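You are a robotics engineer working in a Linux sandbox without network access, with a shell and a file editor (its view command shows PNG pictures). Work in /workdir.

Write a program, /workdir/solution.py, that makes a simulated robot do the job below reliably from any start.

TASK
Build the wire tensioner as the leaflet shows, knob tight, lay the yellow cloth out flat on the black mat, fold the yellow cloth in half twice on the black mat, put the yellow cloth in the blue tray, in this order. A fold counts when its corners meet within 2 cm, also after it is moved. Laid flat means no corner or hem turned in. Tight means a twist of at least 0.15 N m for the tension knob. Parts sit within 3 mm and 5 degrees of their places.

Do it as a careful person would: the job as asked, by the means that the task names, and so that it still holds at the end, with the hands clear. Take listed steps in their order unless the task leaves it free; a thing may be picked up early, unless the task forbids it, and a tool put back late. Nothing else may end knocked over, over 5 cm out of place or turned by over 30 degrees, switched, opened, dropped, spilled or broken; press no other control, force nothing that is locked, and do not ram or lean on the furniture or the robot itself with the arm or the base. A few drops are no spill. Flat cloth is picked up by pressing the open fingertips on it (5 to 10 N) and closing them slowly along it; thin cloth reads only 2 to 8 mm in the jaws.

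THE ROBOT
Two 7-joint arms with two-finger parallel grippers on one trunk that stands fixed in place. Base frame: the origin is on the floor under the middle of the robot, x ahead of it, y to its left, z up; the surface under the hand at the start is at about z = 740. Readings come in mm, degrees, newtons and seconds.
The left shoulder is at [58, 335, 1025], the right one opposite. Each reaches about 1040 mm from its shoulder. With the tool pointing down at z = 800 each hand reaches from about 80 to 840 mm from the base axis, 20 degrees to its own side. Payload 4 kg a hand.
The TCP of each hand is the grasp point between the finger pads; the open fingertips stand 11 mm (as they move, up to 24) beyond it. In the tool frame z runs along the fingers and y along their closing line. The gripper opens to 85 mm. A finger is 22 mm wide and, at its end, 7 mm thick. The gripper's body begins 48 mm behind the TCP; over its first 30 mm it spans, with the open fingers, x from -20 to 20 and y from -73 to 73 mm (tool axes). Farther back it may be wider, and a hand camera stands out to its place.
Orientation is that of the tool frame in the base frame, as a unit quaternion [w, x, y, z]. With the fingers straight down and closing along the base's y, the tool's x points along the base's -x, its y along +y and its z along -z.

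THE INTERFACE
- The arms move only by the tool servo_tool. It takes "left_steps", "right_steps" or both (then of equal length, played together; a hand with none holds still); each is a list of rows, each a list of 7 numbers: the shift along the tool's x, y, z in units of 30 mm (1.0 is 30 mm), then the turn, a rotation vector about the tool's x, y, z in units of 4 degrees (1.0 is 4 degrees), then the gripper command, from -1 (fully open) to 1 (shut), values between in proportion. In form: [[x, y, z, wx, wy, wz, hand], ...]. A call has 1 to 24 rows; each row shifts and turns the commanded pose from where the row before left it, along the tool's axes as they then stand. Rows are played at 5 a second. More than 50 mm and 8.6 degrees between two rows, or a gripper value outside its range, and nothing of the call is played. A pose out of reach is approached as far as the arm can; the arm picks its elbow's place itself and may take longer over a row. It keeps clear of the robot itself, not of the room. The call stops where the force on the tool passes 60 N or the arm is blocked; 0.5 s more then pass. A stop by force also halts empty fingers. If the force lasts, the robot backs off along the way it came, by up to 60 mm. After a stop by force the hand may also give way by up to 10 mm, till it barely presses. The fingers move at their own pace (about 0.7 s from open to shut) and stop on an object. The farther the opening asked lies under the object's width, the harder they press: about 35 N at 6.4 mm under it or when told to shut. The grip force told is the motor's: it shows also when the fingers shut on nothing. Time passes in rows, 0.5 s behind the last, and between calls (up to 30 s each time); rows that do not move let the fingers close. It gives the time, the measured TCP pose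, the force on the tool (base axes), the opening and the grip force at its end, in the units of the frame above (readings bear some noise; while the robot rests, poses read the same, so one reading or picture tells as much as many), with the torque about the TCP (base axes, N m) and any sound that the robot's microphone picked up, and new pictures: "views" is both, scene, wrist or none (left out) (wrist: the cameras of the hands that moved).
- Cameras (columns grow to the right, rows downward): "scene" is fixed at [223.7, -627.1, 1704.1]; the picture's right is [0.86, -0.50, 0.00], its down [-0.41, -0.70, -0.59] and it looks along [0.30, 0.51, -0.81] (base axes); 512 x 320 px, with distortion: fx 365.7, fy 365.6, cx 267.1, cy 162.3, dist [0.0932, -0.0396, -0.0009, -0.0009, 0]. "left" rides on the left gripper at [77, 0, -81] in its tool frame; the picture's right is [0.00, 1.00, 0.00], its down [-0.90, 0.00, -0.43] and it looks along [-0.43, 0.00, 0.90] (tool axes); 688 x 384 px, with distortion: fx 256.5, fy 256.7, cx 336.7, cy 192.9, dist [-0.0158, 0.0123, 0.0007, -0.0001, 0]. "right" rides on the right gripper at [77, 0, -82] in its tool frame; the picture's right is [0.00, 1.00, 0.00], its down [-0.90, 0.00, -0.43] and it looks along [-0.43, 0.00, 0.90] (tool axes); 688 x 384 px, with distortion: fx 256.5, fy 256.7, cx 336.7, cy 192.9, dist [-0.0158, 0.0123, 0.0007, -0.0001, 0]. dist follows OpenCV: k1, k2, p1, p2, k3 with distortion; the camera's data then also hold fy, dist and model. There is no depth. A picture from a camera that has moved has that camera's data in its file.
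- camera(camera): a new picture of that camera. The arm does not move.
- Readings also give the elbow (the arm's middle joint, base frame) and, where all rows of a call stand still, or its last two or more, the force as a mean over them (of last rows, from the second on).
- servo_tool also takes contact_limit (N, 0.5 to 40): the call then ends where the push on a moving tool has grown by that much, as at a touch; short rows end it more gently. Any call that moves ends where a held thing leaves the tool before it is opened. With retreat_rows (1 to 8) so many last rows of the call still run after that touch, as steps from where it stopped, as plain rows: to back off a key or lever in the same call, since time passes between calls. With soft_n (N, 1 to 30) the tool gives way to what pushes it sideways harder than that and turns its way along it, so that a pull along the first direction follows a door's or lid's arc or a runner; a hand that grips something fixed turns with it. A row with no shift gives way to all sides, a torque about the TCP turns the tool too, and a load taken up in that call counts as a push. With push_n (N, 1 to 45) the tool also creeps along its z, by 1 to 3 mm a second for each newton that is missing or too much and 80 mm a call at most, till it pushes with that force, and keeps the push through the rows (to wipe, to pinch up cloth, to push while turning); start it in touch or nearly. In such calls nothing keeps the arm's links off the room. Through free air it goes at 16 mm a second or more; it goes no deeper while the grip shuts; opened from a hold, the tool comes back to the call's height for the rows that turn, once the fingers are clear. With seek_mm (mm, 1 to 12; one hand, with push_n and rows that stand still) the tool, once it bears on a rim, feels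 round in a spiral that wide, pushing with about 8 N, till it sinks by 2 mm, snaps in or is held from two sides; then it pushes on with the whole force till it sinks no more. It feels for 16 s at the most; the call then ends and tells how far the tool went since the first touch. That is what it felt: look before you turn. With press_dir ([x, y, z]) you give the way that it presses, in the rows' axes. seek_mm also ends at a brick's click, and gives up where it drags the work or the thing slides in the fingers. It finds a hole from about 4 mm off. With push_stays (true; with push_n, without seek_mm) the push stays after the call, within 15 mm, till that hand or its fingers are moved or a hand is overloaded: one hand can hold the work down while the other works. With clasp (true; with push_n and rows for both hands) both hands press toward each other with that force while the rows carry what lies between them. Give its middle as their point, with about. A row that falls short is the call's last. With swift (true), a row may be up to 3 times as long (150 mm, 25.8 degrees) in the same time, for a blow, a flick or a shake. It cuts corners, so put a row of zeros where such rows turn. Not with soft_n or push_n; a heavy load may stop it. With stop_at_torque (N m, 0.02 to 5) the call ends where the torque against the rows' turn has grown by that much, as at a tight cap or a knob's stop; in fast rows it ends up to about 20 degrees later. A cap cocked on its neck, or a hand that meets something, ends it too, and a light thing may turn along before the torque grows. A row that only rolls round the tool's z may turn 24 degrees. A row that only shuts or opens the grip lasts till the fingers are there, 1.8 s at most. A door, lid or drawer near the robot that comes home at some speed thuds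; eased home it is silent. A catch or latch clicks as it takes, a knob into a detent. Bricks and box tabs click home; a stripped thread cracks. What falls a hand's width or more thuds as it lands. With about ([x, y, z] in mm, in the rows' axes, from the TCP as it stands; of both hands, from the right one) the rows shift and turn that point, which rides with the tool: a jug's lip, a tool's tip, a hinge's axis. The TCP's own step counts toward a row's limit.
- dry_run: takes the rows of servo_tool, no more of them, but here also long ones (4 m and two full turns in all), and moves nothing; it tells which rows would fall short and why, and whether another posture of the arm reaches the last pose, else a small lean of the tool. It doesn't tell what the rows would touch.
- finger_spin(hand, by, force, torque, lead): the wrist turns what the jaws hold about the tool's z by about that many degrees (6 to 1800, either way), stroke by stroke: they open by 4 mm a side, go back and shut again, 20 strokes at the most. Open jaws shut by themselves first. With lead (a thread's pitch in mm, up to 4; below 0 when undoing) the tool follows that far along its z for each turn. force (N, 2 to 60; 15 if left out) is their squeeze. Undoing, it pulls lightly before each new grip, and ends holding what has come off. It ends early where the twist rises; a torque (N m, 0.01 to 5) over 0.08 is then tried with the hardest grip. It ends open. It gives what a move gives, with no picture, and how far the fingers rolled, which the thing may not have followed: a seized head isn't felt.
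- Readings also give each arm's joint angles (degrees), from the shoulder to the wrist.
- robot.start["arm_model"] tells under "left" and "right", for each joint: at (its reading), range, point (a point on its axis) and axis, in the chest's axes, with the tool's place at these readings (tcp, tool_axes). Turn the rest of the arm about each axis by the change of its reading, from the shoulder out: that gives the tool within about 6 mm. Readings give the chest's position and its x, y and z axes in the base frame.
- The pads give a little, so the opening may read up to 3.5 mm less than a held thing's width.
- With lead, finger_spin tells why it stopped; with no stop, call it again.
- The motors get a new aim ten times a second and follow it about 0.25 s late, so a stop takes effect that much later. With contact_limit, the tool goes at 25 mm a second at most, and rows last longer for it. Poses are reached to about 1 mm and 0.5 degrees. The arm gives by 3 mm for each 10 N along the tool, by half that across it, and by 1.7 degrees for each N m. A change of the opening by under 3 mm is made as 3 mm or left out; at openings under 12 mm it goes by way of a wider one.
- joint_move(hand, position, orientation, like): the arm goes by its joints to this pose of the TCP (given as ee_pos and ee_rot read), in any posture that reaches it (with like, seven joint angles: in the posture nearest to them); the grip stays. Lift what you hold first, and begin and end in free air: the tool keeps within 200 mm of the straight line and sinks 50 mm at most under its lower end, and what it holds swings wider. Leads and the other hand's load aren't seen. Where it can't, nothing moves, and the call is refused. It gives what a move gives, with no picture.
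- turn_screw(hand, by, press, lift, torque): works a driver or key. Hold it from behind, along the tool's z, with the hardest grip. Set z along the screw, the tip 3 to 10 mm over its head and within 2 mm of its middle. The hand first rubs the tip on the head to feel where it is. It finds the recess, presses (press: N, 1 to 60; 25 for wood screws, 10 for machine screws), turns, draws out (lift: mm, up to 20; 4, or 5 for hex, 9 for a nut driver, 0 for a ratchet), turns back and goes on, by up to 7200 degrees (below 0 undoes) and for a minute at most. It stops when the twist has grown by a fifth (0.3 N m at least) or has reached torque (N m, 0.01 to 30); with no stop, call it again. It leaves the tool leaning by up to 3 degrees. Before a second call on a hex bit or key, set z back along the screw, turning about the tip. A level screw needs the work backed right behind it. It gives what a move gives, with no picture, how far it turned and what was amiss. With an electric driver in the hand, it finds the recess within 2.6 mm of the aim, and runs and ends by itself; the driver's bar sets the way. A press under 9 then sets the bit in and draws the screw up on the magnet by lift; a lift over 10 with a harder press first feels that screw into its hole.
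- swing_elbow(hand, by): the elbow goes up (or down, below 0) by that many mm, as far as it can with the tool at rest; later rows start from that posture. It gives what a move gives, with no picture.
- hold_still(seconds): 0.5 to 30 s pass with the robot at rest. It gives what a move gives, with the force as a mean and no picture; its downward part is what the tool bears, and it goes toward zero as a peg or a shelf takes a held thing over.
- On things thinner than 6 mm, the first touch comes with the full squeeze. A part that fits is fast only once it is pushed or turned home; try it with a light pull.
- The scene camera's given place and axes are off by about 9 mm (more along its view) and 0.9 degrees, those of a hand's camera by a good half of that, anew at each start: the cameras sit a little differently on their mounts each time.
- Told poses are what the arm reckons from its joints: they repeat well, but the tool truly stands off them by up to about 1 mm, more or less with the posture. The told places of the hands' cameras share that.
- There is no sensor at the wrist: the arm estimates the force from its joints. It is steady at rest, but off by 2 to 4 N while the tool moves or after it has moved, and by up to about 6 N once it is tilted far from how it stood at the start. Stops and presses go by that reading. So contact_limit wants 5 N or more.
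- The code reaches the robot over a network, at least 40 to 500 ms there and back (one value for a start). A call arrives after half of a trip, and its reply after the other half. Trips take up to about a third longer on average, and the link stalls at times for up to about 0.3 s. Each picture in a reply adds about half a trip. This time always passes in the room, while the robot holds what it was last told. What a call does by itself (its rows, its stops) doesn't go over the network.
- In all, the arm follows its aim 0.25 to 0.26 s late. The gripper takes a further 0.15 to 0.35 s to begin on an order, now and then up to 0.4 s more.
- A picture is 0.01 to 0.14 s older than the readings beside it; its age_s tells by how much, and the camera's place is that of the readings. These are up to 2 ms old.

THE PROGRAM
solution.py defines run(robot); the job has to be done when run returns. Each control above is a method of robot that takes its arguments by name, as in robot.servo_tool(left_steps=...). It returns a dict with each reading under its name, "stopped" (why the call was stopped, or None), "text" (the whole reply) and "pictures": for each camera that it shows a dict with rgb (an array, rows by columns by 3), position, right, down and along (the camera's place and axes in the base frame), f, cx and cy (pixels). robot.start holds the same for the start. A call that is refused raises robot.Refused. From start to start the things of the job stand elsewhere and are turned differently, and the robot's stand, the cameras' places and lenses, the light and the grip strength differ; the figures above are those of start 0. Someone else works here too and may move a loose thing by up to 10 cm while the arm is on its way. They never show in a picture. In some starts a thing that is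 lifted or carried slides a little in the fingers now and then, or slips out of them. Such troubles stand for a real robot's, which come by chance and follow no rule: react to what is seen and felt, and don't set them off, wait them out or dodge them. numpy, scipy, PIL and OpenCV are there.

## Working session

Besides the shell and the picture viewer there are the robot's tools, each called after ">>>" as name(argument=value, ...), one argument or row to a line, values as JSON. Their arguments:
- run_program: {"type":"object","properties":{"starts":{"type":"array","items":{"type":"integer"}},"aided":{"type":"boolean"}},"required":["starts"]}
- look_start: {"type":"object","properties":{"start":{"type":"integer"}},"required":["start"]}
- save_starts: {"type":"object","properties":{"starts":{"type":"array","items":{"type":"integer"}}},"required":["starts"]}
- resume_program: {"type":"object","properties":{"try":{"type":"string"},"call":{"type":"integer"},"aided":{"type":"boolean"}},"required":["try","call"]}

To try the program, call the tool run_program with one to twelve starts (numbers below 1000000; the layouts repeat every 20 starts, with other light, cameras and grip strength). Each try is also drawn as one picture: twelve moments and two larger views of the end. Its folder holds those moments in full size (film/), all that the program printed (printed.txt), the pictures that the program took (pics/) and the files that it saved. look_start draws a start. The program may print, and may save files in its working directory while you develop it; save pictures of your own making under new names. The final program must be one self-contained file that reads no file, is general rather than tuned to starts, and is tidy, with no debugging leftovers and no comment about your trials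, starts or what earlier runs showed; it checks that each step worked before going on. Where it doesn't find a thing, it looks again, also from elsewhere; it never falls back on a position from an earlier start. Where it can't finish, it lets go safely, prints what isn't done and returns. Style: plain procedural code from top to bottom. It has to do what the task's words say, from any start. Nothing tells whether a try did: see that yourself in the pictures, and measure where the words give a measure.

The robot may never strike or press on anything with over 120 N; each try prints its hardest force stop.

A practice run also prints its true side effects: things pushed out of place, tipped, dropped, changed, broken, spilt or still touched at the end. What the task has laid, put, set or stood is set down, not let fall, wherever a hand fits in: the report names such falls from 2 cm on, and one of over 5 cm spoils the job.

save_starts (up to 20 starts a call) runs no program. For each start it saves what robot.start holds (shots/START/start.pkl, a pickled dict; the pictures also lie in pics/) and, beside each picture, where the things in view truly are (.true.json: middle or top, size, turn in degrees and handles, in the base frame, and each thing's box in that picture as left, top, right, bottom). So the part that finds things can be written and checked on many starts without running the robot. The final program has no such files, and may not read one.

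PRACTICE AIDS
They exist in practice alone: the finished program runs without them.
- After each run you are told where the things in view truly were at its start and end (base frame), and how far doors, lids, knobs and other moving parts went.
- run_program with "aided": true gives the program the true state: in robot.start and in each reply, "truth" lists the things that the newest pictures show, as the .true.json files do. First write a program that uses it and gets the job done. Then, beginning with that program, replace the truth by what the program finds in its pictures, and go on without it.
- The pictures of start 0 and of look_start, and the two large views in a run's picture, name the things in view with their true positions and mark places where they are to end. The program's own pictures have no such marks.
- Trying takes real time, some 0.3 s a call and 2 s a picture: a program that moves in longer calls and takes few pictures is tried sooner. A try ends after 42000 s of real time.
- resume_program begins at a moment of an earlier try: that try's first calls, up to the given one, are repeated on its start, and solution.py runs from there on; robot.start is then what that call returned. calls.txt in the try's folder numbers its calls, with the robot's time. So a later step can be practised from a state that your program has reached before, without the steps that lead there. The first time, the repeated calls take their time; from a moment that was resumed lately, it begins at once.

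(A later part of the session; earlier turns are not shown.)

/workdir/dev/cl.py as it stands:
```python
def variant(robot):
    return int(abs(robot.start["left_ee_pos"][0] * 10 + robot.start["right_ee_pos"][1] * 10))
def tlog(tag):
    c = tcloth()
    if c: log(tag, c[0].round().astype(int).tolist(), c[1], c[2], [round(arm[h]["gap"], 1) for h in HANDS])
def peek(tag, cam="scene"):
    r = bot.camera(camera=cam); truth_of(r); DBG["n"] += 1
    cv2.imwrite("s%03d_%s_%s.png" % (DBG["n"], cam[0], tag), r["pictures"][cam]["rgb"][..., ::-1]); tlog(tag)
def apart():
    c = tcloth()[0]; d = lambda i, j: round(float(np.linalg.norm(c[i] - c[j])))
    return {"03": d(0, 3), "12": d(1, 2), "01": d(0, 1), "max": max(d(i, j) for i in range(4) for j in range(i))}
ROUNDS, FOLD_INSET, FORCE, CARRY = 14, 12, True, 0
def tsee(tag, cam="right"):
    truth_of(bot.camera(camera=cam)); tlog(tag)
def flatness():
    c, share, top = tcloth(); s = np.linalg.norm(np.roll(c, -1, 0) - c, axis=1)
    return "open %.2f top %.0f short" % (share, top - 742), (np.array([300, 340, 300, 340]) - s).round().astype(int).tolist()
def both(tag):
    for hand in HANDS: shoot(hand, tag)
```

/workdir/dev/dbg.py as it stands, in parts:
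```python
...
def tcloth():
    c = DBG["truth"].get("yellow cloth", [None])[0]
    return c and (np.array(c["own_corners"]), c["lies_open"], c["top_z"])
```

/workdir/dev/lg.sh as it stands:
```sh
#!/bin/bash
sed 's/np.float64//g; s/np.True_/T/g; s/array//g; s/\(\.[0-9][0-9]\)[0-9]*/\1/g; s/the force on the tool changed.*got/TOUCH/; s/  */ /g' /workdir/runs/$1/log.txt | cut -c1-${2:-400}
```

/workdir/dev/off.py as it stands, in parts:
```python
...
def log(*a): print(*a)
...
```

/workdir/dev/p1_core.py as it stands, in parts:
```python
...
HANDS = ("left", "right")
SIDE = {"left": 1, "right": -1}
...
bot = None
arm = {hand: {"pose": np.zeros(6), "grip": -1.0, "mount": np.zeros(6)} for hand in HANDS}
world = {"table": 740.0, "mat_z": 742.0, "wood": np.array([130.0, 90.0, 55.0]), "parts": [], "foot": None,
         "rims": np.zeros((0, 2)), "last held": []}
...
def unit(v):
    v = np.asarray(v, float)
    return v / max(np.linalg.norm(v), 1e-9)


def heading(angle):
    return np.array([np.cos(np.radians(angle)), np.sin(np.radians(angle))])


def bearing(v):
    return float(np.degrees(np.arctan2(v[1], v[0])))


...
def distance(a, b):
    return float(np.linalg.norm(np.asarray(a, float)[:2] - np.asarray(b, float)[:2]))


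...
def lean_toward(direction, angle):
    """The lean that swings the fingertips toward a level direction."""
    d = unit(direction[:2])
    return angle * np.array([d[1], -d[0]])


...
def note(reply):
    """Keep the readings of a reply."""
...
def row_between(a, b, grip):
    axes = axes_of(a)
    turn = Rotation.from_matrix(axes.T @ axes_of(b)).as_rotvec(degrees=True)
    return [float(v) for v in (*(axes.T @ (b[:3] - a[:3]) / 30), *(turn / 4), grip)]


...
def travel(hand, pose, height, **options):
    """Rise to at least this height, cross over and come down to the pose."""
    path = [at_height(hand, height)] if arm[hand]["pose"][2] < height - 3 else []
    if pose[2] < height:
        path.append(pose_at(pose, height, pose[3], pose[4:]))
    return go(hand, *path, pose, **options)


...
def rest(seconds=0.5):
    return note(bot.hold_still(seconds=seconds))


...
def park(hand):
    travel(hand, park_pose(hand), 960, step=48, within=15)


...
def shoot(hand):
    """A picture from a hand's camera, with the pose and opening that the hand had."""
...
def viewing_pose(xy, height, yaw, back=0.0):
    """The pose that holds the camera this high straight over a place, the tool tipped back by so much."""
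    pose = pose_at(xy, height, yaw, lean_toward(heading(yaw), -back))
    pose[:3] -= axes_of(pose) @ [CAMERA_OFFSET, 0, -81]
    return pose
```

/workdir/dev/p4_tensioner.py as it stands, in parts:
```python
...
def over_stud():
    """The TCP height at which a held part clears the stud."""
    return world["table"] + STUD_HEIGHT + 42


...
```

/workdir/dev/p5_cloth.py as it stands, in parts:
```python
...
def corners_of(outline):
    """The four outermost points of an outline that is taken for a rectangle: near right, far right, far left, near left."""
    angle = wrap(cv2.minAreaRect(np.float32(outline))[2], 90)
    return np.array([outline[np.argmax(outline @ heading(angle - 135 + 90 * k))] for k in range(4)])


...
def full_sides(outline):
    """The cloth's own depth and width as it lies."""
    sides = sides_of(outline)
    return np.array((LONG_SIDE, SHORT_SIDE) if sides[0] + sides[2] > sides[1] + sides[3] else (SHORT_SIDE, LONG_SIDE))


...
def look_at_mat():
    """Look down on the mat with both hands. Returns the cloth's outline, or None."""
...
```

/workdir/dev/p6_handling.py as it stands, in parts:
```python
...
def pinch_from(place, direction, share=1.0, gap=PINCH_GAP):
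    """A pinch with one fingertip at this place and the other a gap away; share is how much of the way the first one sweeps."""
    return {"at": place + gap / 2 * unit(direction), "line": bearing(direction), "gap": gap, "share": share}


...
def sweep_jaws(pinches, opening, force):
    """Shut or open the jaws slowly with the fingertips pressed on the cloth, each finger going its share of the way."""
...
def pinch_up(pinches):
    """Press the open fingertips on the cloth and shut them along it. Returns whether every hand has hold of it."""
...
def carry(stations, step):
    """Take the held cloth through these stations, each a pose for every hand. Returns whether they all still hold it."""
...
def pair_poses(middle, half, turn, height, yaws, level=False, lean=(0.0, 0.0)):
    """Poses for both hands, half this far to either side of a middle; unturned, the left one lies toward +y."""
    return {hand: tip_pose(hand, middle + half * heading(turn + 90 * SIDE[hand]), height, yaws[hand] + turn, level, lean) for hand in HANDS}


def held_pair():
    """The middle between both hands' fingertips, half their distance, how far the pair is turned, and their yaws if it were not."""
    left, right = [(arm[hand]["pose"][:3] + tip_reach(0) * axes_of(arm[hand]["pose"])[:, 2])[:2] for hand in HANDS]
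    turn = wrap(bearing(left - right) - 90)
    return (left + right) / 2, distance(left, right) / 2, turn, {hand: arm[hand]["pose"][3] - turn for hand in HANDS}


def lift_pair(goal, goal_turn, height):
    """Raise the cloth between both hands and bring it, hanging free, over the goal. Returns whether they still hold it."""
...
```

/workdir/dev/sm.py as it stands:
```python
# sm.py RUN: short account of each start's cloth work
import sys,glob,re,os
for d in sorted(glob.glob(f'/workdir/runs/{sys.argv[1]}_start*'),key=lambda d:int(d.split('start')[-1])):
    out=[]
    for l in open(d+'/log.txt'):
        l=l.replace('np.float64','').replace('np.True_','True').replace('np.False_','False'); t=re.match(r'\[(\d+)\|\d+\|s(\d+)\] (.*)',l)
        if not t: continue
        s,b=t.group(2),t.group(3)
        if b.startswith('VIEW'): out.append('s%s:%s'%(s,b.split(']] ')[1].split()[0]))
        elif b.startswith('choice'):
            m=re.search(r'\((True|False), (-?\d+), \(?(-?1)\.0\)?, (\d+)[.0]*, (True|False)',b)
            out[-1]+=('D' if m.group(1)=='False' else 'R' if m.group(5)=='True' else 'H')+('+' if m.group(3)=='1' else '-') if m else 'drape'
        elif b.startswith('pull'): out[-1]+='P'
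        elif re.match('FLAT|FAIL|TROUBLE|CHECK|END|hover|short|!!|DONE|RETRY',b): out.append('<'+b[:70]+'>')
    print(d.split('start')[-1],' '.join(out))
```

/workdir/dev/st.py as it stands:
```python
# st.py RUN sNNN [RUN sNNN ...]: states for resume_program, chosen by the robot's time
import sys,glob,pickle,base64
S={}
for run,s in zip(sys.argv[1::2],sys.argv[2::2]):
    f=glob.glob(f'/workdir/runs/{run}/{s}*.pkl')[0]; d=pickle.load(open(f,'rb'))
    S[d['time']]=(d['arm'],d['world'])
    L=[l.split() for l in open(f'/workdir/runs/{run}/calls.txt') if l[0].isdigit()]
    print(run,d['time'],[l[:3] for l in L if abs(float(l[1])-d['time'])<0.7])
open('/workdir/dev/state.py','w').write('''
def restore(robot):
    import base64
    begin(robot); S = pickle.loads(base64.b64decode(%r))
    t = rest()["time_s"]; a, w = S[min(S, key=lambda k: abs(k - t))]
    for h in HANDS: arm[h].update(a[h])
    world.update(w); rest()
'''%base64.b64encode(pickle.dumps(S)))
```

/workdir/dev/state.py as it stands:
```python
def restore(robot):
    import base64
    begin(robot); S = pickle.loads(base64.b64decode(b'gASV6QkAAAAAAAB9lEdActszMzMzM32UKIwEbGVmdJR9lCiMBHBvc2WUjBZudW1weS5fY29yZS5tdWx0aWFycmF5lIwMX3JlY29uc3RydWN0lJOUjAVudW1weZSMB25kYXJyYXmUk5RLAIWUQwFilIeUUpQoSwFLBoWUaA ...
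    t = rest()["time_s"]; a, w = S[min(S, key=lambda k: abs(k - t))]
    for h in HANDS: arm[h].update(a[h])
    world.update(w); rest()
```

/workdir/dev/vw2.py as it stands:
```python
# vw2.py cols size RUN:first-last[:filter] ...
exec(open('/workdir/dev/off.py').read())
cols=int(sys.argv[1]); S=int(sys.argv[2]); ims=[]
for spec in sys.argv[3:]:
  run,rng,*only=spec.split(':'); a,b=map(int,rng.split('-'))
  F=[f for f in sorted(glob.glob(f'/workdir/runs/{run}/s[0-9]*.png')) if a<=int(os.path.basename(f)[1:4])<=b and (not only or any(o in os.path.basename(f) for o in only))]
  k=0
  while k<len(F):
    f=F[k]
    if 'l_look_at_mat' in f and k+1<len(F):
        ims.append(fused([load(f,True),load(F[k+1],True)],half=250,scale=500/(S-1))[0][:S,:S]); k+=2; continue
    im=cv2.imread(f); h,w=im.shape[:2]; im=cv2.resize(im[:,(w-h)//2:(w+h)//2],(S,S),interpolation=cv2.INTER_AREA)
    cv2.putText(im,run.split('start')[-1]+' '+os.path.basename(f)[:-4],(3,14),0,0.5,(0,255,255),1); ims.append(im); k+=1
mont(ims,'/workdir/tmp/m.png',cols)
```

View /workdir/tmp/m.png

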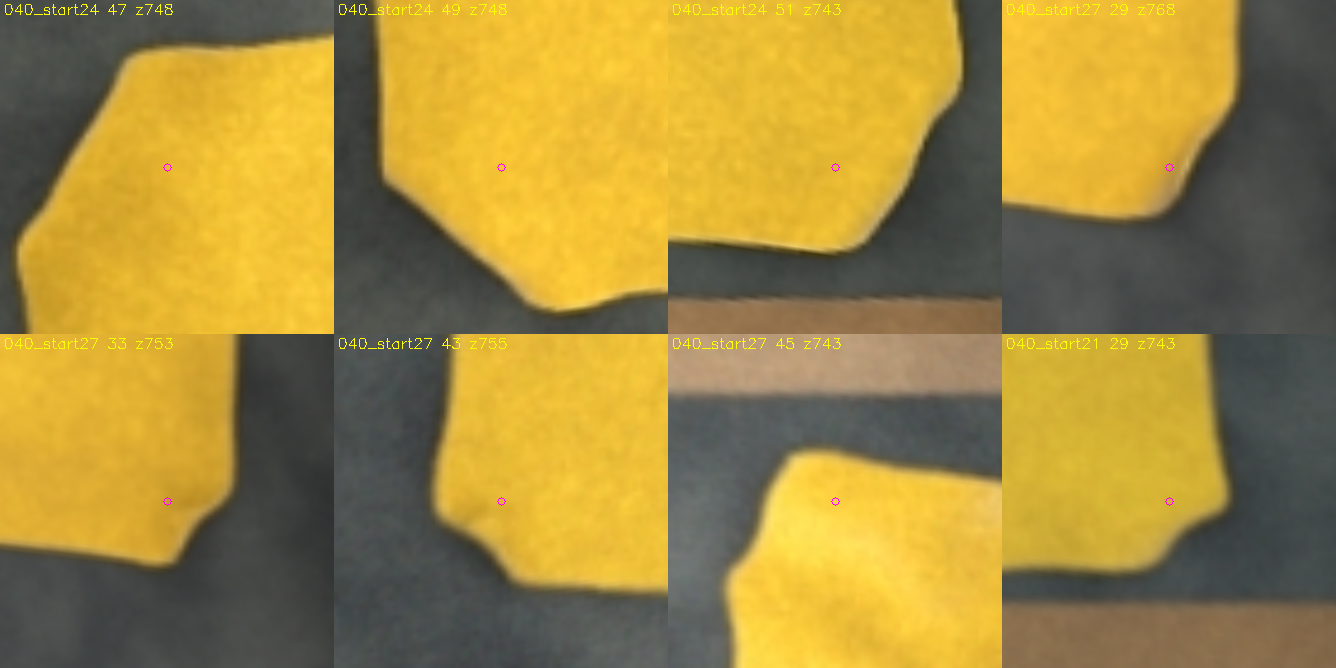

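```bash
cd /workdir/dev
python3 st.py 040_start27 s034; ./lg.sh 040_start27 | grep VIEW | sed -n '5,16p' | cut -c1-140
cat > c18.py <<'EOF'
def closeup(k, tag):
    c = tcloth()[0]; at = c[k][:2]; out = unit(at - c[:, :2].mean(0)); hand = "left" if out[1] > 0 else "right"
    park(HANDS[hand == "left"]); arm[hand]["grip"] = -1.0
    side = np.array([0.0, SIDE[hand]])
    travel(hand, viewing_pose(at + 85 * side, world["table"] + 150, bearing(side), 55), over_stud(), step=48, within=15); shoot(hand, tag); tlog(tag)
def hang_and(outline, acts):
    pinches, width = end_pinches(outline, -1, 12, 48); pinch_up(pinches); _, half, _, yaws = held_pair()
    depth = full_sides(outline)[0]; L = depth - 55; mid = world["mat"]["middle"]
    lift_pair(mid - (40, 0), 0, L + 60); both("hang"); tlog("hang")
    for amp, rows, up in acts:
        base = {h: arm[h]["pose"].copy() for h in HANDS}; steps = {}
        for h in HANDS:
            track = [base[h]]
            for k in range(6): track += [base[h] + np.array([amp * (-1) ** k * (1 - up), 0, amp * (-1) ** k * up, 0, 0, 0])] * rows
            track += [base[h]] * 6
            steps[h + "_steps"] = [row_between(a, b, 1.0) for a, b in zip(track, track[1:])]
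        log(note(bot.servo_tool(**steps, swift=True))["stopped"]); rest(1.5); tsee("shaken %s" % ((amp, rows, up),), "scene"); tsee("shaken")
    fw = np.array([-1.0, 0]); end = mid + (L - depth / 2) * fw
    lift_pair(end - (L + 110) * fw, 0, L + 16)
    P = lambda S: [pair_poses(end - b * fw, half - 1, 0, h, yaws, h < 50, lean_toward(fw, t)) for b, h, t in S]
    carry(P([(L + 11, L - 14, 0), (55, 45, 0), (0, 28, 0)]), 25); carry(P([(0, 24, 25), (4, 7, 25), (7, 5, 12), (7, 4, 0)]), 8)
    sweep_jaws(pinches, True, 3)
def end_pinches(outline, far, inset, gap, side=10):
    corners = corners_of(outline); ends = corners[[2, 1]] if far > 0 else corners[[3, 0]]
    across = unit(ends[0] - ends[1]); inward = heading(bearing(across) + 90 * far); turn = bearing(across) - 90
    return {hand: dict(pinch_from(end - side * SIDE[hand] * across + inset * inward, inward, 1.0, gap), yaw=90 * SIDE[hand] + turn) for hand, end in zip(HANDS, ends)}, distance(*ends)
def run(robot):
    restore(robot); outline = look_at_mat(); tlog("VIEW")
    closeup(3, "close")
    outline = look_at_mat(); hang_and(outline, [(40, 1, 0), (70, 1, 0), (60, 2, 0), (50, 1, 1)])
    outline = look_at_mat(); tlog("VIEW"); closeup(3, "close")
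EOF
./mk.sh cl.py state.py c18.py
```

```text
040_start27 286.5 [['116', '286.5', 's'], ['117', '286.6', 's'], ['118', '286.7', 's']]
[261|702|s30] VIEW [[694, -116, 752], [415, -88, 743], [401, 218, 743], [679, 204, 768]] 0.89 768.0 [85.1, 85.1]
[275|745|s32] VIEW [[682, -105, 748], [415, -87, 743], [401, 220, 743], [655, 205, 755]] 0.84 766.0 [85.1, 85.1]
[286|771|s34] VIEW [[720, -108, 747], [421, -91, 743], [411, 220, 744], [690, 213, 753]] 0.93 764.0 [85.1, 85.1]
[322|883|s36] VIEW [[407, -78, 747], [422, 208, 743], [716, 240, 743], [717, -39, 753]] 0.94 762.0 [85.1, 85.1]
[359|988|s38] VIEW [[693, -113, 747], [411, -87, 743], [400, 219, 743], [678, 207, 753]] 0.91 765.0 [84.7, 85.1]
[389|1059|s40] VIEW [[700, -86, 748], [446, -44, 743], [431, 251, 744], [675, 185, 745]] 0.89 771.0 [85.1, 85.1]
[427|1165|s42] VIEW [[469, -140, 747], [453, 124, 743], [729, 207, 743], [680, -56, 743]] 0.84 766.0 [85.1, 85.1]
[458|1263|s44] VIEW [[378, -63, 747], [437, 203, 743], [707, 225, 743], [691, -54, 755]] 0.96 762.0 [85.1, 85.1]
[494|1350|s46] VIEW [[689, -118, 748], [418, -74, 743], [402, 212, 743], [675, 196, 755]] 0.94 763.0 [85.1, 85.1]
[526|1429|s48] VIEW [[749, -86, 745], [475, -50, 743], [529, 216, 743], [732, 228, 760]] 0.84 786.0 [85.1, 84.7]
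[540|1464|s50] VIEW [[728, -84, 745], [477, -49, 743], [529, 222, 743], [704, 225, 758]] 0.82 786.0 [85.1, 85.1]
[578|1559|s52] VIEW [[516, 23, 743], [699, 195, 743], [545, 20, 743], [358, 19, 758]] 0.59 775.0 [85.1, 85.1]
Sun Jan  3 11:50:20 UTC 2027
```

```bash
cd /workdir/dev; ls; cat c18.py; cat state.py | head -30; wc -l p*.py cl.py dbg.py
```

```text
c1.py
c10.py
c11.py
c12.py
c13.py
c14.py
c15.py
c16.py
c17.py
c18.py
c2.py
c3.py
c4.py
c5.py
c6.py
c7.py
c8.py
c9.py
cl.py
dbg.py
e1.py
e2.py
e3.py
e4.py
e5.py
e6.py
e7.py
e8.py
e9.py
full.py
last.sh
lg.sh
lib0.py
mk.sh
mont.py
off.py
old
p1_core.py
p2_survey.py
p3_parts.py
p4_tensioner.py
p5_cloth.py
p6_handling.py
p7_fold.py
rep.py
sm.py
st.py
state.py
t_cloth.py
t_parts.py
vw.py
vw2.py
zc.py
def closeup(k, tag):
    c = tcloth()[0]; at = c[k][:2]; out = unit(at - c[:, :2].mean(0)); hand = "left" if out[1] > 0 else "right"
    park(HANDS[hand == "left"]); arm[hand]["grip"] = -1.0
    side = np.array([0.0, SIDE[hand]])
    travel(hand, viewing_pose(at + 85 * side, world["table"] + 150, bearing(side), 55), over_stud(), step=48, within=15); shoot(hand, tag); tlog(tag)
def hang_and(outline, acts):
    pinches, width = end_pinches(outline, -1, 12, 48); pinch_up(pinches); _, half, _, yaws = held_pair()
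    depth = full_sides(outline)[0]; L = depth - 55; mid = world["mat"]["middle"]
    lift_pair(mid - (40, 0), 0, L + 60); both("hang"); tlog("hang")
    for amp, rows, up in acts:
        base = {h: arm[h]["pose"].copy() for h in HANDS}; steps = {}
        for h in HANDS:
            track = [base[h]]
            for k in range(6): track += [base[h] + np.array([amp * (-1) ** k * (1 - up), 0, amp * (-1) ** k * up, 0, 0, 0])] * rows
            track += [base[h]] * 6
            steps[h + "_steps"] = [row_between(a, b, 1.0) for a, b in zip(track, track[1:])]
        log(note(bot.servo_tool(**steps, swift=True))["stopped"]); rest(1.5); tsee("shaken %s" % ((amp, rows, up),), "scene"); tsee("shaken")
    fw = np.array([-1.0, 0]); end = mid + (L - depth / 2) * fw
    lift_pair(end - (L + 110) * fw, 0, L + 16)
    P = lambda S: [pair_poses(end - b * fw, half - 1, 0, h, yaws, h < 50, lean_toward(fw, t)) for b, h, t in S]
    carry(P([(L + 11, L - 14, 0), (55, 45, 0), (0, 28, 0)]), 25); carry(P([(0, 24, 25), (4, 7, 25), (7, 5, 12), (7, 4, 0)]), 8)
    sweep_jaws(pinches, True, 3)
def end_pinches(outline, far, inset, gap, side=10):
    corners = corners_of(outline); ends = corners[[2, 1]] if far > 0 else corners[[3, 0]]
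    across = unit(ends[0] - ends[1]); inward = heading(bearing(across) + 90 * far); turn = bearing(across) - 90
    return {hand: dict(pinch_from(end - side * SIDE[hand] * across + inset * inward, inward, 1.0, gap), yaw=90 * SIDE[hand] + turn) for hand, end in zip(HANDS, ends)}, distance(*ends)
def run(robot):
    restore(robot); outline = look_at_mat(); tlog("VIEW")
    closeup(3, "close")
    outline = look_at_mat(); hang_and(outline, [(40, 1, 0), (70, 1, 0), (60, 2, 0), (50, 1, 1)])
    outline = look_at_mat(); tlog("VIEW"); closeup(3, "close")

def restore(robot):
    import base64
    t = rest()["time_s"]; a, w = S[min(S, key=lambda k: abs(k - t))]
    for h in HANDS: arm[h].update(a[h])
    world.update(w); rest()
  364 p1_core.py
  156 p2_survey.py
  147 p3_parts.py
  363 p4_tensioner.py
  129 p5_cloth.py
  370 p6_handling.py
  214 p7_fold.py
   19 cl.py
   45 dbg.py
 1807 total
```

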